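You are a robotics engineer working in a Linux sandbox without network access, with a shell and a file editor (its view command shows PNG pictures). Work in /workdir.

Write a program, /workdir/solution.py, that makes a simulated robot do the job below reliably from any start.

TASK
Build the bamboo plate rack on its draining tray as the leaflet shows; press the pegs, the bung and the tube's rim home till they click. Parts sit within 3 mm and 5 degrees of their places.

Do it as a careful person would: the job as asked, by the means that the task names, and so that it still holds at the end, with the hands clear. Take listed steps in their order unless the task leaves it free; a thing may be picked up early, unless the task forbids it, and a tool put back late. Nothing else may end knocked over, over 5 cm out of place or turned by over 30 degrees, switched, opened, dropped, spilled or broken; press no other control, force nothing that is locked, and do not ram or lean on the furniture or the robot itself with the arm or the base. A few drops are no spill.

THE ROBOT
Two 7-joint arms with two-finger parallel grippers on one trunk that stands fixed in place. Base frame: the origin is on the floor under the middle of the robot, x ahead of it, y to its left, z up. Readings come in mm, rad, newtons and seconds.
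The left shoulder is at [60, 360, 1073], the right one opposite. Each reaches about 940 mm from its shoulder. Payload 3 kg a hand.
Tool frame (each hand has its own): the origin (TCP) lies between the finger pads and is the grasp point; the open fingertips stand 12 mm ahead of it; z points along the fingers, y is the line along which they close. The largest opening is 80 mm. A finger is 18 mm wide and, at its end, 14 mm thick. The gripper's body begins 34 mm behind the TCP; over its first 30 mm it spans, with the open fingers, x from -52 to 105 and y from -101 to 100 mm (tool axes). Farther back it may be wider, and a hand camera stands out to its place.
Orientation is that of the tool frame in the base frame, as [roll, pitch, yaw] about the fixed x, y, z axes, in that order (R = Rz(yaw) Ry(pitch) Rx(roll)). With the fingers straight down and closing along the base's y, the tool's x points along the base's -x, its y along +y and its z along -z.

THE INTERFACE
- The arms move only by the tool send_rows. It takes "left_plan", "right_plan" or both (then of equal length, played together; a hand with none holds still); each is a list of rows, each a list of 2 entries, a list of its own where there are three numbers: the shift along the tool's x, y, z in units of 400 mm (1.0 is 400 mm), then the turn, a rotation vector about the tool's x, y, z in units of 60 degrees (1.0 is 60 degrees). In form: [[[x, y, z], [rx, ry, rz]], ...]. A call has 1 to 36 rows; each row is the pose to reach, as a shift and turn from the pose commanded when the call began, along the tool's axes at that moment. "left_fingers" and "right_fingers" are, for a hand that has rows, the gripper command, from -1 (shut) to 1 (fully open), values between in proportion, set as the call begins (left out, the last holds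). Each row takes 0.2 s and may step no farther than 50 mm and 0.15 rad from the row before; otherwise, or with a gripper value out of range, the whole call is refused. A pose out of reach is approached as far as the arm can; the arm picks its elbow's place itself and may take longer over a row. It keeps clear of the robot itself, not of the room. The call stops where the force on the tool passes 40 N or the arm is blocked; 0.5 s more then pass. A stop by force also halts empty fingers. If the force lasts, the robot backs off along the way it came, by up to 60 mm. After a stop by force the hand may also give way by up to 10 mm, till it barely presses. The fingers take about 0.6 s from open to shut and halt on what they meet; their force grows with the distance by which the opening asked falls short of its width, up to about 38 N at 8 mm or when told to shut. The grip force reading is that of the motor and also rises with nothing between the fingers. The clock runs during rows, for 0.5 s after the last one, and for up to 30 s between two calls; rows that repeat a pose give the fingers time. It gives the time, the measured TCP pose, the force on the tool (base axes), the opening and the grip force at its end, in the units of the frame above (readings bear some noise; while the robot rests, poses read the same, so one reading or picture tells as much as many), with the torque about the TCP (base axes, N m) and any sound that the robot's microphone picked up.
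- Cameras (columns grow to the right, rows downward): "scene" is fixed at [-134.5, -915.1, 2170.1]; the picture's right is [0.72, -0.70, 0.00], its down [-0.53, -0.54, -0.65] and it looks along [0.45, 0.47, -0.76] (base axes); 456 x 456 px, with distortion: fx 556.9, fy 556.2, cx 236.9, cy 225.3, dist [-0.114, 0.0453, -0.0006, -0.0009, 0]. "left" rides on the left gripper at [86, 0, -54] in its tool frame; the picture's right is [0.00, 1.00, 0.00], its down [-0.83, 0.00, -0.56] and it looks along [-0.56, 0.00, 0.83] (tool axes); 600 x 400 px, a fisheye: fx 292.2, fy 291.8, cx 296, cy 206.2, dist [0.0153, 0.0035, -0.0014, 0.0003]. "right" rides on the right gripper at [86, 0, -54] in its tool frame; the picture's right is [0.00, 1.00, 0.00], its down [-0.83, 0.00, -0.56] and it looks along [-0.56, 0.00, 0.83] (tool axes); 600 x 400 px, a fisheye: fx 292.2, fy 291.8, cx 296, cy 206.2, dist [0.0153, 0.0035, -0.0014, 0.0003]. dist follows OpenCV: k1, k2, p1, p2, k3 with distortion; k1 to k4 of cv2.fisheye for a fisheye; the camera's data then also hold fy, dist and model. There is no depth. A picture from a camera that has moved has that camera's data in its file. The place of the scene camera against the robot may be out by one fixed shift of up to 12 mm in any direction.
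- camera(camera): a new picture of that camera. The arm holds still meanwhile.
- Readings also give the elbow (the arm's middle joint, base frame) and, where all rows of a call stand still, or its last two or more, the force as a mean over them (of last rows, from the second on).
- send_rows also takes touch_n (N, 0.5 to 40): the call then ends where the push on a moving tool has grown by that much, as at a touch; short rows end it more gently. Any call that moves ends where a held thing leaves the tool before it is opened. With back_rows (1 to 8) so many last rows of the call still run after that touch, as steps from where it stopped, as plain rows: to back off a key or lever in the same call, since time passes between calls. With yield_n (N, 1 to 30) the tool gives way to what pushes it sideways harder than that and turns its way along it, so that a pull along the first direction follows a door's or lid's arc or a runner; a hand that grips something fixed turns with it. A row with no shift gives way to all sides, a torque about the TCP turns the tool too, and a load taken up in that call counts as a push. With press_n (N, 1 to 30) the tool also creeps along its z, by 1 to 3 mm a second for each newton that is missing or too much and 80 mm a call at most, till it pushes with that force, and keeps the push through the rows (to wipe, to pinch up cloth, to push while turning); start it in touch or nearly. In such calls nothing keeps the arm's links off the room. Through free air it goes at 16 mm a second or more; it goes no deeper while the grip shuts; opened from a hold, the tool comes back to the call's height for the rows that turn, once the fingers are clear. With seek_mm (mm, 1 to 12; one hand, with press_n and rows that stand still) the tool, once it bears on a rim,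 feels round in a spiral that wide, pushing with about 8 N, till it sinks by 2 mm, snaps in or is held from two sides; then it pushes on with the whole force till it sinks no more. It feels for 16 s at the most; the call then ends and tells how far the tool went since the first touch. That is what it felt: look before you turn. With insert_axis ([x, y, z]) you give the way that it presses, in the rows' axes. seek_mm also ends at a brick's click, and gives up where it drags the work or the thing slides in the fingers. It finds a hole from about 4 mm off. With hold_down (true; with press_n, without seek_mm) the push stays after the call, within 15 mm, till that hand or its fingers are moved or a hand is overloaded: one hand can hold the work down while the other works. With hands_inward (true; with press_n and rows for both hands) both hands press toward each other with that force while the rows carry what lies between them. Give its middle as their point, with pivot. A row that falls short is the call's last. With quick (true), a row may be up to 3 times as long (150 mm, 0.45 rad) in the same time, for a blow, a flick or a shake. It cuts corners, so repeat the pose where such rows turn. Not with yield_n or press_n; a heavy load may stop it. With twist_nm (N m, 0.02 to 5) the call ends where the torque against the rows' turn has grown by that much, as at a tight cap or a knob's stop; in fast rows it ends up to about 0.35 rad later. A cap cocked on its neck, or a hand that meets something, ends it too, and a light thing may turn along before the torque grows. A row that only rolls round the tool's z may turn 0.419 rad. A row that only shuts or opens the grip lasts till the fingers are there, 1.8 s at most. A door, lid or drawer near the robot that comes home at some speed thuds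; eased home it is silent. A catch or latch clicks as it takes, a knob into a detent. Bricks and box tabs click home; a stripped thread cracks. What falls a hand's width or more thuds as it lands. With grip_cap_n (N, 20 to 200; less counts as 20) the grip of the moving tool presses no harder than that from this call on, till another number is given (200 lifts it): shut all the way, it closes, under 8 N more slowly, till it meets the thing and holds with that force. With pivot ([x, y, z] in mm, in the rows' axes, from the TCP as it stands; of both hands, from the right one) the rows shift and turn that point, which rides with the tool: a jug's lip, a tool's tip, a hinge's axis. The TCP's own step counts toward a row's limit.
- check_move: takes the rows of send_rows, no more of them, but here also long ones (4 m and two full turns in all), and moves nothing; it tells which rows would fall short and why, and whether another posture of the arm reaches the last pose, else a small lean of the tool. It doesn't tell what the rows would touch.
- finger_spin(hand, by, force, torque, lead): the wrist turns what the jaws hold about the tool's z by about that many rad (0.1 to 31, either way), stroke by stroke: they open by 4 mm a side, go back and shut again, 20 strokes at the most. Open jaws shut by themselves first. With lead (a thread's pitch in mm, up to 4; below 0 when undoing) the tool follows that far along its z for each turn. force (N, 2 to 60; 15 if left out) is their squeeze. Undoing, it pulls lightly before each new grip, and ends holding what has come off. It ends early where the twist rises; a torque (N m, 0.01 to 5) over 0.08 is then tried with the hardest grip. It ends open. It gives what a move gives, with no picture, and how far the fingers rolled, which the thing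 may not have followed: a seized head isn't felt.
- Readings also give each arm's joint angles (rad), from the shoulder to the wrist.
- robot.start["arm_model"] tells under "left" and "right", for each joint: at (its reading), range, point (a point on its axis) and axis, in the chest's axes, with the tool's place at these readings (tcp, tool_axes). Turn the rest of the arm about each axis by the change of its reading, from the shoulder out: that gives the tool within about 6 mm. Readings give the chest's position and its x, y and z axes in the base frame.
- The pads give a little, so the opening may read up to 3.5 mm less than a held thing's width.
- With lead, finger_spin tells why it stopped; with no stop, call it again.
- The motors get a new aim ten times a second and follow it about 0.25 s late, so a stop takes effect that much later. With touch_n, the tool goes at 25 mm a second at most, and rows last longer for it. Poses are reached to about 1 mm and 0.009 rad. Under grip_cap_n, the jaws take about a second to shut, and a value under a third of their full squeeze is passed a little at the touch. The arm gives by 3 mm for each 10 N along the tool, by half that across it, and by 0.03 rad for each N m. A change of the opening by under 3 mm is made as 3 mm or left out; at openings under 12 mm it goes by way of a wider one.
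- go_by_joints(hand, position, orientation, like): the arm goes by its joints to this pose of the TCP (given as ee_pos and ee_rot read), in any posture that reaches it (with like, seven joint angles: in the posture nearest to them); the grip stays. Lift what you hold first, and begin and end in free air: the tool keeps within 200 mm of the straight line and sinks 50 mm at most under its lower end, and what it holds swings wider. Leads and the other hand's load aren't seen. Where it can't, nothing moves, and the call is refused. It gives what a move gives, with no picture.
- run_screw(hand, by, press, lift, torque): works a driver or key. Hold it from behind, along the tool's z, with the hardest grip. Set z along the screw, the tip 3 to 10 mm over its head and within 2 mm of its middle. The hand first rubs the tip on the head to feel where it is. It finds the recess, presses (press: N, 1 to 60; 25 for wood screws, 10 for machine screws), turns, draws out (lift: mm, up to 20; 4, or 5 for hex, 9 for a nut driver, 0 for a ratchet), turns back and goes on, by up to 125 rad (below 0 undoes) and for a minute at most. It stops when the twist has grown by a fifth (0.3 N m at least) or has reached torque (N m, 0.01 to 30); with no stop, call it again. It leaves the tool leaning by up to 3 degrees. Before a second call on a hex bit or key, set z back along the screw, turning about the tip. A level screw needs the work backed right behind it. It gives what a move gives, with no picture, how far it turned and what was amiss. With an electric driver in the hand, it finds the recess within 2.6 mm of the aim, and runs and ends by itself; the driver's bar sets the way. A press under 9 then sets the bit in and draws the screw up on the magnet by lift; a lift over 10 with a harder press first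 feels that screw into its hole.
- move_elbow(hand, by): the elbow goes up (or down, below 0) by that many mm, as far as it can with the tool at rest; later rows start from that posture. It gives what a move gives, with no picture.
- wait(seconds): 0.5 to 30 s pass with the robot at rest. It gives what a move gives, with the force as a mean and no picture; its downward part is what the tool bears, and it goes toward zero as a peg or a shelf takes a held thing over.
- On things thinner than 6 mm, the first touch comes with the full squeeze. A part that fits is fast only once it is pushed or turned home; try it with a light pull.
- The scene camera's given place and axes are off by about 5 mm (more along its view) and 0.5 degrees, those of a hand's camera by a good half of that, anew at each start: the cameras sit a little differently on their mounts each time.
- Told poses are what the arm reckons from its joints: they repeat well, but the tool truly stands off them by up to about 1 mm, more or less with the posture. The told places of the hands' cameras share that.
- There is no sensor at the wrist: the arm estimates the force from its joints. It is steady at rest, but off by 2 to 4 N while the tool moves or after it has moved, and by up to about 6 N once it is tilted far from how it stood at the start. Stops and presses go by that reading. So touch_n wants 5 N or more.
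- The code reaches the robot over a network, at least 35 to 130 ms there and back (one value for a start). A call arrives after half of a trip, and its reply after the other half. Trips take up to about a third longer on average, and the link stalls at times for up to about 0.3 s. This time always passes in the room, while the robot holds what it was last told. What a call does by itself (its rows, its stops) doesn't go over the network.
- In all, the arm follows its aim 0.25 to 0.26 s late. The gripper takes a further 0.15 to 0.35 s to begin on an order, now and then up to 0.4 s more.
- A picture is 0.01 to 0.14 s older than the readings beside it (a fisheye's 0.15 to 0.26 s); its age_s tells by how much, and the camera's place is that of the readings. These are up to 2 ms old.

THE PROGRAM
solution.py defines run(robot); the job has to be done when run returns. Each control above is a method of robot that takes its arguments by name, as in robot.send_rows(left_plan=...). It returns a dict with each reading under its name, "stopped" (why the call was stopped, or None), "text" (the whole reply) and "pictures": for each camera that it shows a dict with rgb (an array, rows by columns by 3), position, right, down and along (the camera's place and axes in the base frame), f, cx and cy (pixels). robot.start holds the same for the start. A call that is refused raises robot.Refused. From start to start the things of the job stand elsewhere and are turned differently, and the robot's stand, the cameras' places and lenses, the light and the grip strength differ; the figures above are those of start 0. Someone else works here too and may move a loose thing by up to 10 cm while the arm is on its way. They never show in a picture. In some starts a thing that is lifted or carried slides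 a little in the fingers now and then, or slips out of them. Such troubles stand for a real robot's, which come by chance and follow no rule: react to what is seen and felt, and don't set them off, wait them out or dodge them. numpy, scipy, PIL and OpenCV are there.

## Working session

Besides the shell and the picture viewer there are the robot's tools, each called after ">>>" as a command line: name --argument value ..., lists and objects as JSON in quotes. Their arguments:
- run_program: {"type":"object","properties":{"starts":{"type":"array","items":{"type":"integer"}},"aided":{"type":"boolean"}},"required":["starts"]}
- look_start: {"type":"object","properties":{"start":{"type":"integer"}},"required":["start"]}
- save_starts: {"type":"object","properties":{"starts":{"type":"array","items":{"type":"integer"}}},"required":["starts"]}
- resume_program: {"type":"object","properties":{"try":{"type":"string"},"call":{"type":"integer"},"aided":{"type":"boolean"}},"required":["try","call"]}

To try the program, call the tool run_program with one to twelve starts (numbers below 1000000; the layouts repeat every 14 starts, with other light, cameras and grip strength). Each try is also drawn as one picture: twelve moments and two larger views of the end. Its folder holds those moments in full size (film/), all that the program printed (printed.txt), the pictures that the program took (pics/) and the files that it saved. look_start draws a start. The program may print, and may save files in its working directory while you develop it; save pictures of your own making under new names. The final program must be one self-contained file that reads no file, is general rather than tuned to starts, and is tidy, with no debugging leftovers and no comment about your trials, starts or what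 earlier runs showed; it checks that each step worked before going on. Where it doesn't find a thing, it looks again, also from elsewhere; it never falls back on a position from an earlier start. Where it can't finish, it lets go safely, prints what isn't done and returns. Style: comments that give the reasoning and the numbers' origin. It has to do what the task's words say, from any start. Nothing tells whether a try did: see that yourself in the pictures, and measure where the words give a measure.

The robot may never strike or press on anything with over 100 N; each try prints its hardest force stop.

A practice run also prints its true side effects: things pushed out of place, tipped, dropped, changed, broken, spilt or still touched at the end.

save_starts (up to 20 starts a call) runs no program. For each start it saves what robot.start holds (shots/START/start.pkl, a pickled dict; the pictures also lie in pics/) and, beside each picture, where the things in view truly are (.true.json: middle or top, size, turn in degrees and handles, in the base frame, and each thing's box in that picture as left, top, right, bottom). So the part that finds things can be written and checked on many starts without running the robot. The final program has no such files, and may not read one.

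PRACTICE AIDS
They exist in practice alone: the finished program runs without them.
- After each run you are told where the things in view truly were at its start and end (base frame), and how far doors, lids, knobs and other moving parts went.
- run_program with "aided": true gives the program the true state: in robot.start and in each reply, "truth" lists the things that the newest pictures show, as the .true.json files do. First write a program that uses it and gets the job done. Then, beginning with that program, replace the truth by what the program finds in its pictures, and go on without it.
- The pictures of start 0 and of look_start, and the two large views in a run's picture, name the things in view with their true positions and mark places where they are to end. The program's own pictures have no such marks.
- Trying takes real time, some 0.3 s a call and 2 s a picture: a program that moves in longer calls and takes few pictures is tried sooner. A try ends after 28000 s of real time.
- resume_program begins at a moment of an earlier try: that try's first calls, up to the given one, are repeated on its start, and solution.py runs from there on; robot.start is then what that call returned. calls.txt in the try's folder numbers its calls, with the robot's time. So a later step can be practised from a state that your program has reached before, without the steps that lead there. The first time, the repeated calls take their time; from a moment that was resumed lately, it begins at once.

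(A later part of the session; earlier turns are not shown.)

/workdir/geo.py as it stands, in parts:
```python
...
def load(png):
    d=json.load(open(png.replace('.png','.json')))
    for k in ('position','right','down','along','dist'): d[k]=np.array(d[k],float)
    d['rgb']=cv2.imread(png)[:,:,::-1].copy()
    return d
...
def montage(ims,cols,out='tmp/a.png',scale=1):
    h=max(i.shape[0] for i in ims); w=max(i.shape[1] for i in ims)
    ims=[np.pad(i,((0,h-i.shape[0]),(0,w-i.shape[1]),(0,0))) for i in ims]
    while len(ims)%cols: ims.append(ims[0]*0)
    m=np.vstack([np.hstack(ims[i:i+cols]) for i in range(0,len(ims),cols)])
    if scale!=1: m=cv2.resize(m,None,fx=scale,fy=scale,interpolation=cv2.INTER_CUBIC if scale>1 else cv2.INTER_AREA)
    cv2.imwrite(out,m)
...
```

View /workdir/tmp/a.png

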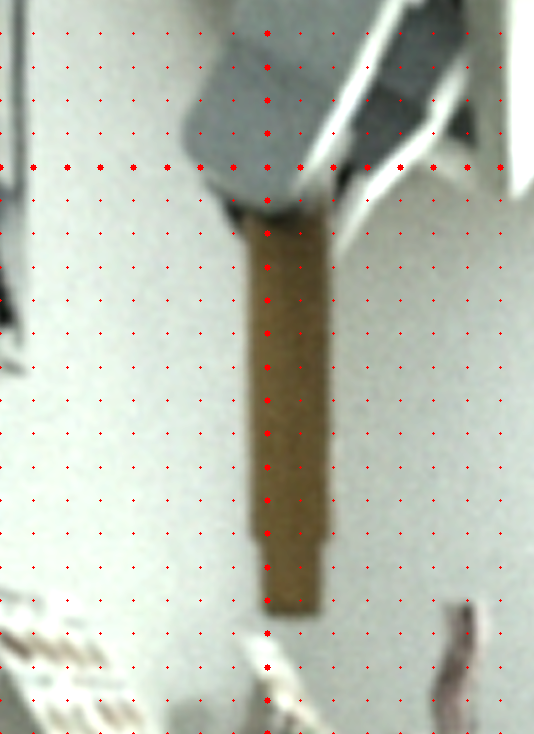

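```bash
mkdir -p /workdir/src; cd /workdir; cat > src/a_shapes.py <<'E'
import itertools
from collections import namedtuple

import cv2
import numpy as np
from scipy import ndimage
from scipy.spatial.transform import Rotation

# ----------------------------------------------------------------------------
# Poses: 4 x 4 matrices, in mm; angles in degrees unless a name says otherwise.
# ----------------------------------------------------------------------------

UP = np.array([0.0, 0.0, 1.0])


def pose_of(position=(0, 0, 0), yaw=0.0, pitch=0.0, roll=0.0):
    pose = np.eye(4)
    pose[:3, :3] = Rotation.from_euler("ZYX", [yaw, pitch, roll], degrees=True).as_matrix()
    pose[:3, 3] = position
    return pose


def inverse(pose):
    result = np.eye(4)
    result[:3, :3] = pose[:3, :3].T
    result[:3, 3] = -pose[:3, :3].T @ pose[:3, 3]
    return result


def apply(pose, points):
    return np.asarray(points, float) @ pose[:3, :3].T + pose[:3, 3]


def shifted(pose, by):
    result = pose.copy()
    result[:3, 3] += by
    return result


def from_twist(twist):
    """Pose from a shift (mm) and a rotation vector (rad)."""
    pose = np.eye(4)
    pose[:3, :3] = Rotation.from_rotvec(twist[3:]).as_matrix()
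    pose[:3, 3] = twist[:3]
    return pose


def to_twist(pose):
    return np.r_[pose[:3, 3], Rotation.from_matrix(pose[:3, :3]).as_rotvec()]


def yaw_of(pose):
    return np.degrees(np.arctan2(pose[1, 0], pose[0, 0]))


def lean_of(pose):
    """Angle between a pose's z and the vertical."""
    return np.degrees(np.arccos(np.clip(pose[2, 2], -1, 1)))


def wrapped(angle, period=360.0):
    return (angle + period / 2) % period - period / 2


def unit(vectors):
    return vectors / np.maximum(np.linalg.norm(vectors, axis=-1, keepdims=True), 1e-12)


# ----------------------------------------------------------------------------
# Shapes. Each is a few boxes and upright cylinders, with its origin in the middle
# of its underside. The sizes were measured in rectified hand-camera pictures.
# ----------------------------------------------------------------------------

# How surfaces look beside the table's green: log brightness, log R/G and log G/B.
# Taking them relative to the table removes exposure and colour cast.
(TABLE, WHITE, WHITE_SIDE, RIDGE, WOOD, WOOD_SIDE, BROWN, BROWN_SIDE,
 ORANGE, STEEL, STEEL_SIDE, HOLE, UNKNOWN) = range(13)
LOOKS = np.array([
    [0.0, 0.0, 0.0], [1.0, 0.19, -0.19], [0.7, 0.19, -0.19], [1.25, 0.19, -0.19],
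    [0.35, 0.45, 0.32], [-0.15, 0.47, 0.40], [0.15, 0.50, 0.15], [-0.35, 0.50, 0.20],
    [0.25, 0.85, 0.60], [0.6, 0.15, -0.22], [0.1, 0.15, -0.22], [-1.2, 0.40, 0.20], [0.0, 0.0, 0.0]])

# half holds a box's half sizes, or a cylinder's radius, bore radius and half height.
Solid = namedtuple("Solid", "is_round centre half top side")


def box(xs, ys, zs, top=UNKNOWN, side=UNKNOWN):
    low, high = np.sort(np.array([xs, ys, zs], float), axis=1).T
    return Solid(False, (low + high) / 2, (high - low) / 2, top, side)


def cylinder(radius, zs, top, side, at=(0, 0), bore=0.0):
    centre = np.array([at[0], at[1], (zs[0] + zs[1]) / 2])
    return Solid(True, centre, np.array([radius, bore, (zs[1] - zs[0]) / 2]), top, side)


def both(half):
    return -half, half


def spaced(length, step):
    """Evenly spaced offsets from the middle of a length, clear of its ends."""
    count = max(1, int(length / step))
    return (np.arange(count) + 0.5) * length / count - length / 2


class Shape:
    """Solids, with points along their edges to look for in pictures."""

    def __init__(self, solids, step=3.0):
        self.solids, self.step = solids, step
        points, tangents = [], []
        for solid in solids:
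            if solid.is_round:
                radius, bore, height = solid.half
                for r, z in [(radius, height), (radius, -height)] + [(bore, height)] * int(bore > 0):
                    angles = spaced(2 * np.pi, min(step / r, 0.4))
                    ring = np.c_[np.cos(angles), np.sin(angles), 0 * angles]
                    points.append(solid.centre + r * ring + z * UP)
                    tangents.append(np.cross(UP, ring))
                continue
            for axis, a, b in itertools.product(range(3), (-1, 1), (-1, 1)):
                along = np.eye(3)[axis]
                corner = np.insert([a, b], axis, 0) * solid.half
                offsets = spaced(2 * solid.half[axis], step)
                points.append(solid.centre + corner + offsets[:, None] * along)
                tangents.append(np.tile(along, (len(offsets), 1)))
        self.points, self.tangents = np.vstack(points), np.vstack(tangents)
        self.low, self.high = self.points.min(axis=0), self.points.max(axis=0)
        self.middle = (self.low + self.high) / 2
        self.radius = np.linalg.norm(self.points - self.middle, axis=1).max()

    def edges_from(self, eye):
        """The fixed edges plus the outlines of the cylinders as seen from eye."""
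        points, tangents = [self.points], [self.tangents]
        for solid in self.solids:
            toward, radius = (eye - solid.centre)[:2], solid.half[0]
            distance = np.linalg.norm(toward)
            if solid.is_round and solid.half[2] > 2 and distance > 1.2 * radius:
                heights = spaced(2 * solid.half[2], self.step)
                for sign in (-1, 1):
                    angle = np.arctan2(toward[1], toward[0]) + sign * np.arccos(radius / distance)
                    foot = solid.centre + radius * np.array([np.cos(angle), np.sin(angle), 0])
                    points.append(foot + heights[:, None] * UP)
                    tangents.append(np.tile(UP, (len(heights), 1)))
        return np.vstack(points), np.vstack(tangents)


# The tray's x runs toward the end with the socket; the socket lies on its +y side.
TRAY_HALF = (165.0, 95.0)
TRAY_FLOOR, TRAY_WALL = 3.0, 12.0
FOOT_XS = (-130.0, 58.0)
RAIL_X, RAIL_YS = -36.0, (38.0, -38.0)
SOCKET_AT, SOCKET_TOP = (122.0, 32.0), 23.0
BOSS_AT, BOSS_TOP = (122.0, -52.0), 11.0
BRACKET_TOP = 10.0
FOOT_NOTCH_FLOOR, RAIL_NOTCH, RAIL_HEIGHT = 16.0, 5.0, 22.0
HOLE_XS = (-72.0, -36.0, 0.0, 36.0, 72.0)
TENON, PEG_HEIGHT = 12.0, 80.0
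BUNG_STEM, BUNG_HEIGHT = 8.0, 21.0
SIEVE_HEIGHT, TUBE_HEIGHT, RIM_HEIGHT = 9.0, 105.0, 12.0
HOLDER_HEIGHT = 16.0
HOLDER_HOLES = [(x, y) for x in (-88.0, -44.0, 0.0, 44.0, 88.0) for y in (-22.0, 22.0)]


def tray_shape():
    (x, y), corner, wall = TRAY_HALF, 12.0, 2.7
    high = (0, TRAY_WALL)
    solids = [box(both(x - 4), both(y - 4), (0, TRAY_FLOOR), WHITE, WHITE),
              cylinder(31, (0, SOCKET_TOP), RIDGE, WHITE_SIDE, SOCKET_AT, bore=28),
              cylinder(11, (0, BOSS_TOP), RIDGE, WHITE_SIDE, BOSS_AT),
              cylinder(6.3, (BOSS_TOP, BOSS_TOP + 0.02), HOLE, HOLE, BOSS_AT)]
    for sign in (-1, 1):
        solids.append(box(both(x - corner), (sign * y, sign * (y - wall)), high, RIDGE, WHITE_SIDE))
        solids.append(box((sign * x, sign * (x - wall)), both(y - corner), high, RIDGE, WHITE_SIDE))
        for other in (-1, 1):
            solids.append(cylinder(corner, high, UNKNOWN, UNKNOWN, (sign * (x - corner), other * (y - corner))))
        for at in FOOT_XS:
            for xs, ys in (((-13.2, -10.7), (54, 78)), ((10.7, 13.2), (54, 78)), (both(13.2), (75.7, 78.2))):
                solids.append(box(at + np.array(xs), sign * np.array(ys), (0, BRACKET_TOP), RIDGE, WHITE_SIDE))
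    return Shape(solids, step=4.0)


def hole_at(at, radius, z):
    return cylinder(radius, (z, z + 0.02), HOLE, HOLE, at)


SHAPES = {
    "tray": tray_shape(),
    "foot": Shape([box(both(75), both(10), (0, FOOT_NOTCH_FLOOR), WOOD, WOOD_SIDE)]
                  + [box(xs, both(10), (FOOT_NOTCH_FLOOR, 24), WOOD, WOOD_SIDE)
                     for xs in ((-75, -50), both(26), (50, 75))], step=2.5),
    "rail": Shape([box(both(113), both(11), (RAIL_NOTCH, RAIL_HEIGHT), WOOD, WOOD_SIDE)]
                  + [box(xs, both(11), (0, RAIL_NOTCH), WOOD, WOOD_SIDE)
                     for xs in ((-113, -104.7), both(83.3), (104.7, 113))]
                  + [hole_at((x, 0), 4.9, RAIL_HEIGHT) for x in HOLE_XS]),
    "peg": Shape([cylinder(4.5, (0, TENON), WOOD_SIDE, WOOD_SIDE),
                  cylinder(6.5, (TENON, PEG_HEIGHT - 3), WOOD_SIDE, WOOD_SIDE),
                  cylinder(5.0, (PEG_HEIGHT - 3, PEG_HEIGHT - 1), WOOD, WOOD)], step=2.0),
    "bung": Shape([cylinder(6, (0, BUNG_STEM), ORANGE, ORANGE),
                   cylinder(11, (BUNG_STEM, BUNG_HEIGHT - 0.5), ORANGE, ORANGE)], step=1.5),
    "sieve": Shape([cylinder(27, (0, SIEVE_HEIGHT), STEEL, STEEL_SIDE)], step=2.0),
    "tube": Shape([cylinder(27, (0, TUBE_HEIGHT), WOOD, WOOD_SIDE, bore=23)], step=2.5),
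    "rim": Shape([cylinder(29.7, (0, RIM_HEIGHT), WHITE, WHITE_SIDE, bore=23),
                  box(both(23), both(1.5), (RIM_HEIGHT - 4, RIM_HEIGHT), WHITE, WHITE_SIDE)], step=2.0),
    "holder": Shape([box(both(108), both(42), (0, HOLDER_HEIGHT), BROWN, BROWN_SIDE)]),
}


class Thing:
    def __init__(self, kind, pose, shape=None):
        self.kind, self.pose, self.shape = kind, pose, shape or SHAPES[kind]

    @property
    def middle(self):
        return apply(self.pose, self.shape.middle)


def solids_of(things):
    """All solids of these things as arrays, with the index of the thing they belong to."""
    rows = [(index, thing.pose, solid) for index, thing in enumerate(things) for solid in thing.shape.solids]
    return dict(owner=np.array([index for index, _, _ in rows]),
                axes=np.array([pose[:3, :3] for _, pose, _ in rows]),
                centre=np.array([apply(pose, solid.centre) for _, pose, solid in rows]),
                **{name: np.array([getattr(solid, name) for _, _, solid in rows])
                   for name in ("is_round", "half", "top", "side")})


def slab(start, step, half):
    """Where rays enter and leave the space between -half and half."""
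    step = np.where(np.abs(step) < 1e-9, 1e-9, step)
    first, second = (-half - start) / step, (half - start) / step
    return np.minimum(first, second), np.maximum(first, second)


def pipe(start, step, radius):
    """Where rays enter and leave an endless upright cylinder."""
    a = step[..., 0] ** 2 + step[..., 1] ** 2 + 1e-12
    b = (start[..., 0] * step[..., 0] + start[..., 1] * step[..., 1]) / a
    square = b * b - (start[..., 0] ** 2 + start[..., 1] ** 2 - radius ** 2) / a
    root = np.sqrt(np.maximum(square, 0))
    return np.where(square > 0, -b - root, np.inf), np.where(square > 0, root - b, -np.inf)


def cast(eye, rays, solids):
    """Distance and look of what each ray meets first; the table where it meets no solid."""
    distance, look = np.full(len(rays), np.inf), np.full(len(rays), TABLE)
    for index, (axes, centre, half) in enumerate(zip(solids["axes"], solids["centre"], solids["half"])):
        offset, size = centre - eye, np.linalg.norm(half)
        near = np.flatnonzero(rays @ offset > np.sqrt(max(offset @ offset - size * size, 0)) - 1e-6
                              if offset @ offset > size * size else np.ones(len(rays), bool))
        if not len(near):
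            continue
        start, step = -offset @ axes, rays[near] @ axes
        cap, leave = slab(start[2], step[:, 2], half[2])
        if solids["is_round"][index]:
            wall, out = pipe(start, step, half[0])
        else:
            wall, out = slab(start[:2], step[:, :2], half[:2])
            wall, out = wall.max(axis=1), out.min(axis=1)
        enter, leave = np.maximum(cap, wall), np.minimum(leave, out)
        if solids["is_round"][index] and half[1] > 0:
            bore_in, bore_out = pipe(start, step, half[1])
            enter = np.where((bore_in < enter) & (enter < bore_out), bore_out, enter)
        hit = (enter < leave) & (enter > 0) & (enter < distance[near])
        distance[near[hit]] = enter[hit]
        look[near[hit]] = np.where(enter[hit] == cap[hit], solids["top"][index], solids["side"][index])
    return distance, look
E
cat > src/b_vision.py <<'E'


# ----------------------------------------------------------------------------
# Pictures, and fitting shapes to the edges in them.
# ----------------------------------------------------------------------------


def finger_shape(gap):
    """What the hand hides from its own camera, in the tool frame, a little oversize."""
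    solids = [box(both(24), both(104), (-120, -32))]
    for sign in (-1, 1):
        inner = gap / 2
        solids.append(box(both(10.5), (sign * (inner - 0.5), sign * (inner + 15.5)), (-12, 13)))
        solids.append(box(both(11), (sign * (inner + 5), sign * (inner + 22)), (-22, -4)))
        solids.append(box(both(12), (sign * (inner + 3), sign * (inner + 29)), (-36, -16)))
    return Shape(solids, step=50.0)


class Mount:
    """The small fixed error in where a hand camera is said to sit."""

    def __init__(self):
        self.pose = np.eye(4)


class Picture:
    """A hand-camera picture, with the tool pose and finger gap it was taken at."""

    def __init__(self, data, tool, gap, mount):
        self.rgb = np.asarray(data["rgb"], np.float32)
        self.focal = np.array([data["f"], data["fy"]])
        self.centre = np.array([data["cx"], data["cy"]])
        self.lens = np.asarray(data["dist"], float)
        self.told = np.eye(4)
        self.told[:3, :3] = Rotation.from_matrix(np.array([data["right"], data["down"], data["along"]]).T).as_matrix()
        self.told[:3, 3] = data["position"]
        self.tool, self.mount = tool, mount
        self.sway = Mount()  # the arm's own error in this posture; only calibration frees it
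        self.hand = Thing("hand", tool, finger_shape(gap))
        # The 4 keeps the logarithm quiet in the darkest pixels.
        red, green, blue = np.log(cv2.GaussianBlur(self.rgb, (0, 0), 0.7) + 4).transpose(2, 0, 1)
        self.looks = np.dstack([(red + green + blue) / 3, red - green, green - blue])

    @property
    def pose(self):
        return self.told @ self.mount.pose @ self.sway.pose

    @property
    def eye(self):
        return self.pose[:3, 3]

    def spread(self, angle):
        k, square = self.lens, angle * angle
        return 1 + square * (k[0] + square * (k[1] + square * (k[2] + square * k[3])))

    def project(self, points):
        local = apply(inverse(self.pose), points)
        across = np.maximum(np.hypot(local[..., 0], local[..., 1]), 1e-9)
        angle = np.minimum(np.arctan2(across, local[..., 2]), 1.6)
        return local[..., :2] * (angle * self.spread(angle) / across)[..., None] * self.focal + self.centre

    def rays(self, pixels):
        flat = (pixels - self.centre) / self.focal
        bent = np.maximum(np.linalg.norm(flat, axis=-1), 1e-9)
        angle = bent
        for _ in range(5):
            angle = bent / self.spread(angle)
        local = np.concatenate([flat * (np.sin(angle) / bent)[..., None], np.cos(angle)[..., None]], axis=-1)
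        return local @ self.pose[:3, :3].T

    def shows(self, pixels, margin=3):
        """Inside the frame and the lens's image circle, which ends 1.05 rad off the axis."""
        height, width = self.rgb.shape[:2]
        return ((pixels[..., 0] > margin) & (pixels[..., 0] < width - 1 - margin)
                & (pixels[..., 1] > margin) & (pixels[..., 1] < height - 1 - margin)
                & (np.linalg.norm((pixels - self.centre) / self.focal, axis=-1) < 1.03))


def sample(image, pixels):
    """Image values at an array of pixels (rows by columns by 2)."""
    pixels = np.asarray(pixels, np.float32)
    return cv2.remap(image, pixels[..., 0], pixels[..., 1], cv2.INTER_LINEAR, borderMode=cv2.BORDER_REPLICATE)


# Shading changes brightness much more than hue, so brightness counts least in telling surfaces apart.
LOOK_WEIGHTS = np.array([0.3, 1.0, 0.6])


def expected_edges(picture, thing, others):
    """The thing's edge points that the picture should show, and the change of look across each."""
    eye = picture.eye
    points, tangents = thing.shape.edges_from(apply(inverse(thing.pose), eye))
    world = apply(thing.pose, points)
    pixels = picture.project(world)
    along = picture.project(world + 0.1 * tangents @ thing.pose[:3, :3].T) - pixels
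    length = np.linalg.norm(along, axis=1) / 0.1 * thing.shape.step  # pixels that a point stands for
    keep = picture.shows(pixels) & (length > 0.4)
    points, tangents, world, pixels, length = (a[keep] for a in (points, tangents, world, pixels, length))
    normals = unit(along[keep])[:, ::-1] * [1, -1]
    # An edge is usable where the same two surfaces lie 0.5 and 2.5 px to either side of it.
    offsets = np.array([0, -2.5, -0.5, 0.5, 2.5])
    rays = picture.rays(pixels[:, None] + offsets[:, None] * normals[:, None])
    distance, look = cast(eye, rays.reshape(-1, 3), solids_of([thing, picture.hand] + others))
    distance, look = distance.reshape(-1, 5), look.reshape(-1, 5)
    depth = np.linalg.norm(world - eye, axis=1)
    keep = ((distance[:, 0] > depth - 0.3) & (look[:, 1] == look[:, 2]) & (look[:, 3] == look[:, 4])
            & (look[:, 2] != look[:, 3]) & (look != UNKNOWN).all(axis=1))
    edges = dict(points=points, tangents=tangents, pixels=pixels, normals=normals,
                 change=LOOKS[look[:, 3]] - LOOKS[look[:, 2]], weight=np.minimum(length, 4.0) / 4.0)
    edges = {name: values[keep] for name, values in edges.items()}
    # Edges between like colours (creases) may vanish in side light, so they count less.
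    edges["plain"] = np.linalg.norm(edges["change"] * LOOK_WEIGHTS, axis=1) > 0.25
    edges["weight"] *= np.where(edges["plain"], 1.0, 0.4)
    return edges


def find_edges(picture, edges, reach):
    """Search up to reach pixels across each expected edge; adds its offset and whether it was found."""
    pixels, normals = edges["pixels"], edges["normals"]
    if not len(pixels):
        return dict(edges, offset=np.zeros(0), found=np.zeros(0, bool))
    along = normals[:, ::-1] * [1, -1]

    def profile(image, offsets):
        line = pixels[:, None] + offsets[..., None] * normals[:, None]
        return sum(sample(image, line + shift * along[:, None]) for shift in (-1.3, 0, 1.3)) / 3

    # The best match to the expected change, as a share of it, nearer places slightly preferred.
    offsets = np.arange(-reach - 2, reach + 2.01, 0.5)
    direction = edges["change"] * LOOK_WEIGHTS
    direction = direction / np.sum(direction * edges["change"], axis=1, keepdims=True)
    level = np.einsum("nsk,nk->ns", profile(picture.looks, offsets), direction)
    rise = (level[:, 8:] + level[:, 7:-1] - level[:, 1:-7] - level[:, :-8]) / 2
    offsets = offsets[4:-4]
    peak = np.zeros(rise.shape, bool)
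    peak[:, 1:-1] = (rise[:, 1:-1] >= rise[:, 2:]) & (rise[:, 1:-1] > rise[:, :-2])
    merit = np.where(peak & (rise > 0.28), np.minimum(rise, 1.0) * (1 - 0.5 * (offsets / reach) ** 2), 0)
    offset, found = offsets[merit.argmax(axis=1)], merit.max(axis=1) > 0
    # The lens blurs plain RGB values, so the edge lies where they are half way between its two sides.
    window, rough = np.linspace(-2.2, 2.2, 9), offset
    for _ in range(3):
        colours = profile(picture.rgb, offset[:, None] + window)
        step = colours[:, -1] - colours[:, 0]
        share = np.einsum("nsk,nk->ns", colours - colours[:, :1], step) / (np.sum(step * step, axis=1)[:, None] + 1e-6)
        share = np.clip(share, 0, 1)
        offset = offset + 4.4 * (0.5 - (share[:, 1:] + share[:, :-1]).mean(axis=1) / 2)
    found &= (np.abs(offset - rough) < 1.8) & picture.shows(pixels + offset[:, None] * normals)
    return dict(edges, offset=offset, found=found)


class Unknown:
    """A pose to be fitted: how far (mm, degrees) it may stray along and about the axes of frame."""

    def __init__(self, owner, shifts, turns, frame=None):
        self.owner, self.start = owner, owner.pose.copy()
        self.frame = owner.pose.copy() if frame is None else frame
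        self.sigma = np.r_[np.broadcast_to(shifts, 3), np.radians(np.broadcast_to(turns, 3))]
        self.twist = np.zeros(6)

    def move(self, step):
        self.twist += step
        self.owner.pose = self.frame @ from_twist(self.twist) @ inverse(self.frame) @ self.start

    def slopes(self, points, normals, frame):
        """How the points' heights along their normals change with each of the six motions."""
        origin = apply(frame, self.twist[:3])
        return np.c_[normals @ frame[:3, :3], np.cross(points - origin, normals) @ frame[:3, :3]]


def lying_flat(thing, shift=20.0, turn=10.0, height=0.01, lean=0.01):
    """A thing that rests on something level: free to slide and to turn about the vertical."""
    return Unknown(thing, (shift, shift, height), (lean, lean, turn), pose_of(thing.middle))


def fit(pictures, unknowns, others, reaches=(10, 5, 3, 2.5), things=None):
    """Move the unknown poses till the things' edges lie on those in the pictures (robust Gauss-Newton)."""
    things = things or [unknown.owner for unknown in unknowns if isinstance(unknown.owner, Thing)]
    others = [other for other in others if other not in things]
    column = {id(unknown.owner): slice(6 * i, 6 * i + 6) for i, unknown in enumerate(unknowns)}
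    unknown_of = {id(unknown.owner): unknown for unknown in unknowns}
    stiffness = np.concatenate([unknown.sigma ** -2.0 for unknown in unknowns])
    for reach in reaches:
        matches = []
        for picture, thing in itertools.product(pictures, things):
            rest = others + [other for other in things if other is not thing]
            edges = find_edges(picture, expected_edges(picture, thing, rest), reach)
            edges = {name: values[edges["found"]] for name, values in edges.items()}
            seen = picture.rays(edges["pixels"] + edges["offset"][:, None] * edges["normals"])
            matches.append((picture, thing, edges, seen @ picture.pose[:3, :3]))
        for scale in reach * np.array([0.6, 0.4, 0.3, 0.25]):
            matrix = np.diag(stiffness)
            vector = -stiffness * np.concatenate([unknown.twist for unknown in unknowns])
            for picture, thing, edges, seen in matches:
                # Each point has to lie in the plane through the eye and the edge that was seen.
                points = apply(thing.pose, edges["points"])
                normals = unit(np.cross(seen @ picture.pose[:3, :3].T, edges["tangents"] @ thing.pose[:3, :3].T))
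                normals *= picture.focal[0] / np.linalg.norm(points - picture.eye, axis=1, keepdims=True)
                misses = np.sum(normals * (points - picture.eye), axis=1)
                slopes = np.zeros((len(points), len(vector)))
                for owner, sign, parent in ((thing, 1, np.eye(4)), (picture.mount, -1, picture.told),
                                            (picture.sway, -1, picture.told @ picture.mount.pose)):
                    if id(owner) in column:
                        unknown = unknown_of[id(owner)]
                        slopes[:, column[id(owner)]] = sign * unknown.slopes(points, normals, parent @ unknown.frame)
                weights = edges["weight"] / (1 + (misses / scale) ** 2) ** 2
                matrix += slopes.T @ (slopes * weights[:, None])
                vector -= slopes.T @ (weights * misses)
            step = np.linalg.solve(matrix, vector)
            for unknown in unknowns:
                unknown.move(step[column[id(unknown.owner)]])


def agreement(pictures, thing, others, within=1.3):
    """The share of a thing's plain edges found where its pose puts them, and how many there should be."""
    hits = total = 0.0
    for picture in pictures:
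        edges = expected_edges(picture, thing, [other for other in others if other is not thing])
        edges = find_edges(picture, edges, within + 1.5)
        weight = edges["weight"] * edges["plain"]
        hits += np.sum(weight * (edges["found"] & (np.abs(edges["offset"]) < within)))
        total += np.sum(weight)
    return hits / max(total, 1e-6), total
E
cat > dev.py <<'E'
import glob,os,json,sys
exec(''.join(open(f).read() for f in sorted(glob.glob('/workdir/src/*.py'))))
import geo
from geo import montage
np.set_printoptions(precision=2,suppress=True,linewidth=170)
MOUNTS={'left':Mount(),'right':Mount()}
CAM=np.eye(4); CAM[:3,:3]=Rotation.from_matrix(np.array([[0,1,0],[-.8272,0,-.5619],[-.5619,0,.8272]]).T).as_matrix(); CAM[:3,3]=[86,0,-54]
def pic(png,gap=80):
    d=geo.load(png); side='left' if 'left' in png else 'right'
    p=Picture(d,np.eye(4),gap,MOUNTS[side]); p.tool=p.told@inverse(CAM); p.hand.pose=p.tool; p.name=png; return p
def draw(p,things,others=(),scale=2,crop=None,reach=3,gain=1.0):
    im=cv2.resize(np.clip(p.rgb[:,:,::-1]*gain,0,255).astype(np.uint8),None,fx=scale,fy=scale,interpolation=cv2.INTER_CUBIC); allp=[]
    for t in things:
        e=find_edges(p,expected_edges(p,t,[o for o in list(things)+list(others) if o is not t]),reach)
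        for q,n,o,f,pl in zip(e['pixels'],e['normals'],e['offset'],e['found'],e['plain']):
            c=(0,255,0) if f and abs(o)<0.7 else (0,255,255) if f and abs(o)<1.3 else (0,0,255) if pl else (255,0,255)
            x=(q+.5)*scale-.5; cv2.circle(im,(int(x[0]*16),int(x[1]*16)),int(16*max(1,scale/3)),c,-1,cv2.LINE_AA,4); allp.append(x)
    if crop and allp:
        a=np.array(allp); lo=np.maximum(a.min(0)-crop,0).astype(int); hi=(a.max(0)+crop).astype(int); im=im[lo[1]:hi[1],lo[0]:hi[0]]
    return np.ascontiguousarray(im[::-1,::-1])
def show(t): return '%s %s yaw %.2f lean %.2f'%(t.kind,t.pose[:3,3],yaw_of(t.pose),lean_of(t.pose))
E
cat > tmp/t1.py <<'E'
from dev import *
import time
P='runs/006_start1/pics/'
ps=[pic(P+n+'_right.png') for n in '005 007 010 012 015 017 019 021 024 026'.split()]
tray=Thing('tray',pose_of((749,-100,740),-88))
holder=Thing('holder',pose_of((770.5,-340.5,740),-5))
pegs=[Thing('peg',holder.pose@pose_of((x,y,4))) for x,y in HOLDER_HOLES]
t0=time.time()
fit(ps,[lying_flat(tray,height=3),Unknown(MOUNTS['right'],4,0.5)],[holder]+pegs,reaches=(14,8,4,3))
print(time.time()-t0,show(tray),to_twist(MOUNTS['right'].pose)*[1,1,1,57.3,57.3,57.3])
U=[Unknown(p.sway,0.5,0.1) for p in ps]
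fit(ps,[lying_flat(tray,height=3),Unknown(MOUNTS['right'],4,0.5)]+U,[holder]+pegs,reaches=(3,2.5))
print(show(tray),to_twist(MOUNTS['right'].pose)*[1,1,1,57.3,57.3,57.3])
for p,u in zip(ps,U): print(np.array(agreement([p],tray,[holder]+pegs)),u.twist*[1,1,1,57.3,57.3,57.3])
montage([draw(ps[i],[tray],[holder]+pegs,2.5,30) for i in (2,7)],1)
E
PYTHONPATH=. python3 tmp/t1.py
```

```text
Traceback (most recent call last):
  File "/workdir/tmp/t1.py", line 1, in <module>
    from dev import *
  File "/workdir/dev.py", line 2, in <module>
    exec(''.join(open(f).read() for f in sorted(glob.glob('/workdir/src/*.py'))))
    ~~~~^^^^^^^^^^^^^^^^^^^^^^^^^^^^^^^^^^^^^^^^^^^^^^^^^^^^^^^^^^^^^^^^^^^^^^^^^
  File "<string>", line 4, in <module>
ModuleNotFoundError: No module named 'cv2'
```

View /workdir/tmp/a.png

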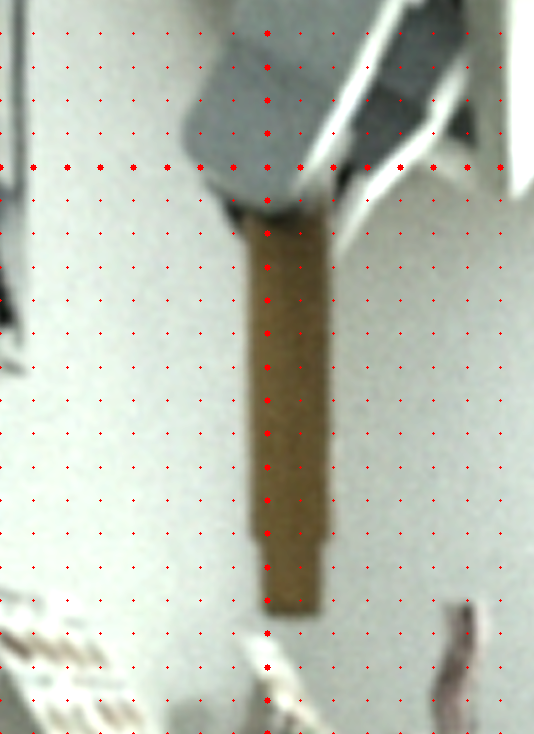

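```bash
cd /workdir; printf '#!/bin/sh\ncd /workdir; PYTHONPATH=$PYTHONPATH:/workdir exec python3 "$@"\n' > py; chmod +x py; ./py tmp/t1.py
```

```text
0.537386417388916 tray [ 748.82 -101.12  740.58] yaw -87.93 lean 0.00 [ 0.89 -0.64 -3.26  0.07  0.09 -0.09]
tray [ 748.94 -101.13  740.3 ] yaw -87.93 lean 0.00 [ 0.81 -0.23 -2.89  0.2   0.12 -0.11]
[  0.81 127.56] [-0.19 -0.08 -0.23  0.01 -0.04 -0.02]
[  0.83 114.84] [ 0.13  0.13 -0.12  0.02 -0.01  0.04]
[  0.89 130.11] [-0.1   0.19  0.11 -0.02 -0.02 -0.02]
[  0.92 126.77] [-0.07 -0.27  0.14  0.02 -0.   -0.06]
[  1.   178.47] [-0.11  0.15  0.33 -0.02 -0.01  0.  ]
[  1.   121.13] [-0.22 -0.01  0.32  0.02 -0.03 -0.04]
[  0.99 182.46] [ 0.26 -0.07 -0.22 -0.    0.04  0.04]
[  0.99 192.71] [ 0.03 -0.3  -0.2   0.03  0.02  0.01]
[  0.98 207.59] [ 0.09  0.07 -0.03 -0.01 -0.02  0.03]
[ 1.  23.4] [ 0.18  0.19 -0.1  -0.04  0.06  0.02]
```

View /workdir/tmp/a.png

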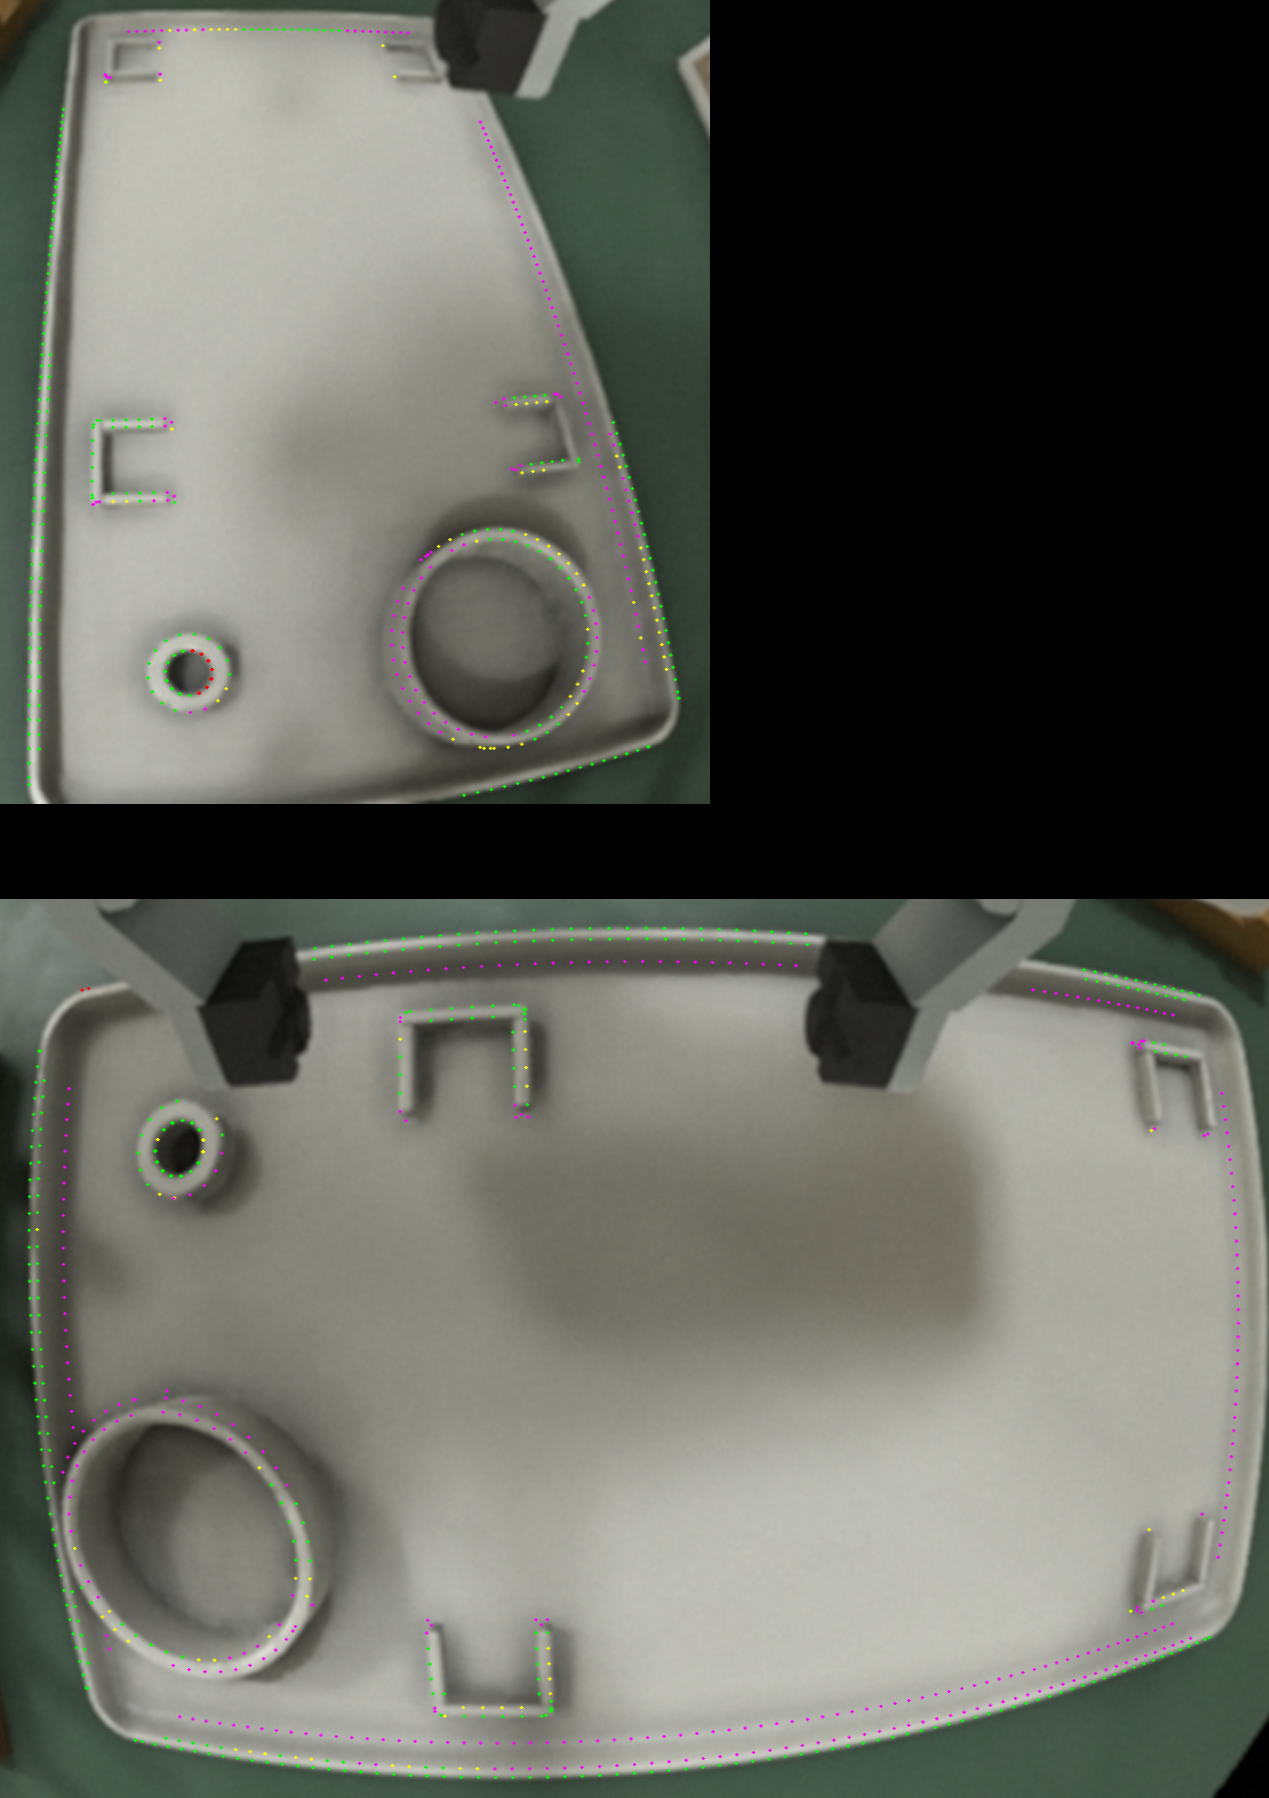

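```bash
cd /workdir; python3 - <<'E'
s=open('src/a_shapes.py').read()
a=s.index('(TABLE, WHITE, WHITE_SIDE'); b=s.index('# half holds')
s=s[:a]+'''TABLE, WHITE_TOP, WHITE, WOOD_TOP, WOOD, BROWN_TOP, BROWN, ORANGE, STEEL_TOP, STEEL, HOLE, UNKNOWN = range(12)
LOOKS = np.array([
    [0.0, 0.0, 0.0], [1.15, 0.19, -0.19], [0.8, 0.19, -0.19], [0.35, 0.45, 0.32], [-0.1, 0.47, 0.40],
    [0.15, 0.50, 0.15], [-0.35, 0.50, 0.20], [0.25, 0.85, 0.60], [0.6, 0.15, -0.22], [0.1, 0.15, -0.22],
    [-1.0, 0.35, 0.10], [0.0, 0.0, 0.0]])
MATERIAL = np.array([TABLE, WHITE, WHITE, WOOD, WOOD, BROWN, BROWN, ORANGE, STEEL, STEEL, HOLE, UNKNOWN])

'''+s[b:]
import re
s=s.replace('RIDGE, WHITE_SIDE','WHITE_TOP, WHITE').replace('WHITE, WHITE_SIDE','WHITE_TOP, WHITE').replace('WOOD_SIDE, WOOD_SIDE','WOODX, WOOD').replace('WOOD, WOOD_SIDE','WOOD_TOP, WOOD').replace('WOODX','WOOD').replace('BROWN, BROWN_SIDE','BROWN_TOP, BROWN').replace('STEEL, STEEL_SIDE','STEEL_TOP, STEEL')
s=s.replace("(122.0, 32.0), 23.0","(122.0, 34.0), 23.0")
open('src/a_shapes.py','w').write(s)
s=open('src/b_vision.py').read()
s=s.replace("""    keep = ((distance[:, 0] > depth - 0.3) & (look[:, 1] == look[:, 2]) & (look[:, 3] == look[:, 4])
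            & (look[:, 2] != look[:, 3]) & (look != UNKNOWN).all(axis=1))
""","""    material = MATERIAL[look]
    crease = material[:, 2] == material[:, 3]
    same = np.where(crease[:, None], look, material)
    keep = ((distance[:, 0] > depth - 0.3) & (same[:, 1] == same[:, 2]) & (same[:, 3] == same[:, 4])
            & (same[:, 2] != same[:, 3]) & (look != UNKNOWN).all(axis=1))
""")
s=s.replace("""    edges = {name: values[keep] for name, values in edges.items()}
    # Edges between like colours (creases) may vanish in side light, so they count less.
    edges["plain"] = np.linalg.norm(edges["change"] * LOOK_WEIGHTS, axis=1) > 0.25
    edges["weight"] *= np.where(edges["plain"], 1.0, 0.4)
    return edges
""","""    # Edges between like colours may vanish in side light, so they count less.
    edges["plain"] = ~crease & (np.linalg.norm(edges["change"] * LOOK_WEIGHTS, axis=1) > 0.2)
    edges["weight"] *= np.where(edges["plain"], 1.0, 0.3)
    return {name: values[keep] for name, values in edges.items()}
""")
open('src/b_vision.py','w').write(s)
E
cat >> dev.py <<'E'
def fitdims(ps,make,x0,others=(),pose=None,prior=2.0,iters=4,reach=3):
    """least squares over free shape numbers; make(x) -> Thing with the same sample layout"""
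    x=np.array(x0,float)
    for it in range(iters):
        t=make(x); rows=[];res=[];W=[]
        for p in ps:
            e=find_edges(p,expected_edges(p,t,list(others)),reach if it else reach+2); f=e['found']
            if not f.any(): continue
            eye=apply(inverse(t.pose),p.eye); P0,_=t.shape.edges_from(eye)
            from scipy.spatial import cKDTree
            J=[]
            for k in range(len(x)):
                y=x.copy(); y[k]+=1e-3; t2=make(y); P1,_=t2.shape.edges_from(apply(inverse(t2.pose),p.eye))
                idx=cKDTree(P1).query(e['points'][f])[1]
                d=(p.project(apply(t2.pose,P1[idx]))-e['pixels'][f])/1e-3
                J.append(np.sum(d*e['normals'][f],1))
            J=np.array(J).T; ok=np.abs(J).max(1)<30
            rows.append(J[ok]); res.append(e['offset'][f][ok]); W.append(e['weight'][f][ok])
        J=np.vstack(rows); r=np.concatenate(res); w=np.concatenate(W); dx=np.zeros(len(x))
        for sc in (2,1,0.7,0.7):
            ww=w/(1+((r-J@dx)/sc)**2)**2
            A=J.T@(J*ww[:,None])+np.eye(len(x))/prior**2
            dx=np.linalg.solve(A,J.T@(ww*r)+(np.array(x0)-x)/prior**2)
        x+=dx
    return x,np.sqrt(np.diag(np.linalg.inv(A)))*0.5
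E
cat > tmp/t1.py <<'E'
from dev import *
P='runs/006_start1/pics/'
ps=[pic(P+n+'_right.png') for n in '005 007 010 012 015 017 019 021 024 026 028 044'.split()]
tray=Thing('tray',pose_of((749,-100,740),-88))
holder=Thing('holder',pose_of((770.5,-340.5,740),-5))
pegs=[Thing('peg',holder.pose@pose_of((x,y,4))) for x,y in HOLDER_HOLES]
fit(ps,[lying_flat(tray,height=3),Unknown(MOUNTS['right'],4,0.5)],[holder]+pegs,reaches=(14,8,4,3))
U=[Unknown(p.sway,0.5,0.1) for p in ps]
fit(ps,[lying_flat(tray,height=0.3),Unknown(MOUNTS['right'],4,0.5)]+U,[holder]+pegs,reaches=(3,2.5))
print(show(tray),to_twist(MOUNTS['right'].pose)*[1,1,1,57.3,57.3,57.3])
def mk(v):
    x,y,H,wall,sx,sy,sz,sr,sb,bx,by,bz,br,bh,f1,f2,bt,bi,bo,li,lo=v; corner=12; high=(0,H)
    solids = [box(both(161), both(91), (0, 3), WHITE, WHITE),cylinder(sr, (0, sz), WHITE_TOP, WHITE, (sx,sy), bore=sb),
              cylinder(br, (0, bz), WHITE_TOP, WHITE, (bx,by)),cylinder(bh, (bz, bz + 0.02), HOLE, HOLE, (bx,by))]
    for sign in (-1, 1):
        solids.append(box(both(153), (sign * y, sign * (y - wall)), high, WHITE_TOP, WHITE))
        solids.append(box((sign * x, sign * (x - wall)), both(83), high, WHITE_TOP, WHITE))
        for other in (-1, 1): solids.append(cylinder(corner, high, UNKNOWN, UNKNOWN, (sign * (153), other * 83)))
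        for at in (f1,f2):
            for xs, ys in (((-bo, -bi), (55, 77)), ((bi, bo), (55, 77)), (both(13.2), (li, lo))):
                solids.append(box(at + np.array(xs), sign * np.array(ys), (0, bt), WHITE_TOP, WHITE))
    return Thing('tray',tray.pose,Shape(solids,4.0))
names='x,y,H,wall,sx,sy,sz,sr,sb,bx,by,bz,br,bh,f1,f2,bt,bi,bo,li,lo'.split(',')
x,s=fitdims(ps,mk,[165,95,12,2.7,122,34,23,31,28,122,-52,11,11,6.3,-130,58,10,10.7,13.2,75.7,78.2],[holder]+pegs,iters=3)
print(' '.join('%s=%.2f(%.2f)'%a for a in zip(names,x,s)))
Q=[pic(P+n+'_right.png') for n in '028 031 033 035 039 044'.split()]
x,s=fitdims(Q,lambda v:Thing('rim',pose_of((v[0],v[1],740),v[2]),Shape([cylinder(v[3],(0,v[4]),WHITE_TOP,WHITE,bore=v[5]),box(both(23),both(v[6]),(v[4]-v[7],v[4]),WHITE_TOP,WHITE)],2.0)),[861,-474,-87,29.7,12,23,1.5,4],[holder]+pegs,iters=6,prior=4); print('rim',x,s)
rim=Thing('rim',pose_of((x[0],x[1],740),x[2]))
x,s=fitdims(Q,lambda v:Thing('tube',pose_of((v[0],v[1],740)),Shape([cylinder(v[2],(0,v[3]),WOOD_TOP,WOOD,bore=v[4])],2.5)),[705,-525,27,105,23],[holder]+pegs,iters=4); print('tube',x,s)
x,s=fitdims(Q+ps,lambda v:Thing('holder',pose_of((v[0],v[1],740),v[2]),Shape([box(both(v[3]),both(v[4]),(0,v[5]),BROWN_TOP,BROWN)])),[770.5,-340.5,-5,108,42,16],[tray]+pegs,iters=6,prior=5,reach=5); print('holder',x,s)
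holder=Thing('holder',pose_of((x[0],x[1],740),x[2]),Shape([box(both(x[3]),both(x[4]),(0,x[5]),BROWN_TOP,BROWN)]))
Q=[pic(P+n+'_right.png') for n in '044 046 049 054 039'.split()]
x,s=fitdims(Q,lambda v:Thing('bung',pose_of((v[0],v[1],740)),Shape([cylinder(v[2],(0,v[3]),ORANGE,ORANGE),cylinder(v[4],(v[3],v[5]),ORANGE,ORANGE)],1.5)),[562.5,-507,6,8,11,20.5],[],iters=5,reach=5); print('bung',x,s)
bung=Thing('bung',pose_of((x[0],x[1],740)))
fit(ps+Q,[lying_flat(p,height=2) for p in pegs],[tray,holder],reaches=(4,3))
print(np.array([p.pose[:3,3] for p in pegs]).T)
montage([draw(ps[10],[tray,holder,rim]+pegs,[],2.5,20),draw(Q[2],[bung],[],5,40)],1)
E
./py tmp/t1.py
```

```text
tray [ 748.89 -101.16  740.76] yaw -87.70 lean 0.02 [ 0.84 -0.82 -3.26  0.04  0.14 -0.36]
x=165.03(0.03) y=94.97(0.02) H=12.04(0.04) wall=3.09(0.04) sx=121.99(0.05) sy=33.97(0.05) sz=21.66(0.11) sr=31.01(0.04) sb=27.57(0.04) bx=122.15(0.04) by=-52.10(0.04) bz=11.17(0.10) br=10.65(0.07) bh=6.16(0.03) f1=-133.57(0.20) f2=58.08(0.05) bt=8.94(0.15) bi=10.78(0.07) bo=13.60(0.07) li=75.71(0.11) lo=78.67(0.10)
rim [ 863.66 -475.44  -85.98   29.81   12.31   23.03    1.76    0.63] [0.02 0.04 0.12 0.03 0.12 0.04 0.03 0.31]
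tube [ 705.41 -526.41   26.95  104.64   23.45] [0.04 0.04 0.04 0.13 0.07]
holder [ 770.72 -340.99   -4.53  105.99   38.01   14.95] [0.04 0.02 0.02 0.04 0.02 0.04]
bung [ 558.92 -505.78    5.5     7.87   10.4    20.05] [0.12 0.08 0.13 0.15 0.08 0.1 ]
[[ 681.45  685.03  725.28  728.83  769.05  772.62  812.91  816.2   856.39  859.76]
 [-356.27 -312.13 -359.74 -315.28 -363.01 -318.66 -366.38 -322.13 -369.77 -325.71]
 [ 742.82  743.01  742.77  743.22  742.95  743.6   743.13  743.77  742.81  743.51]]
```

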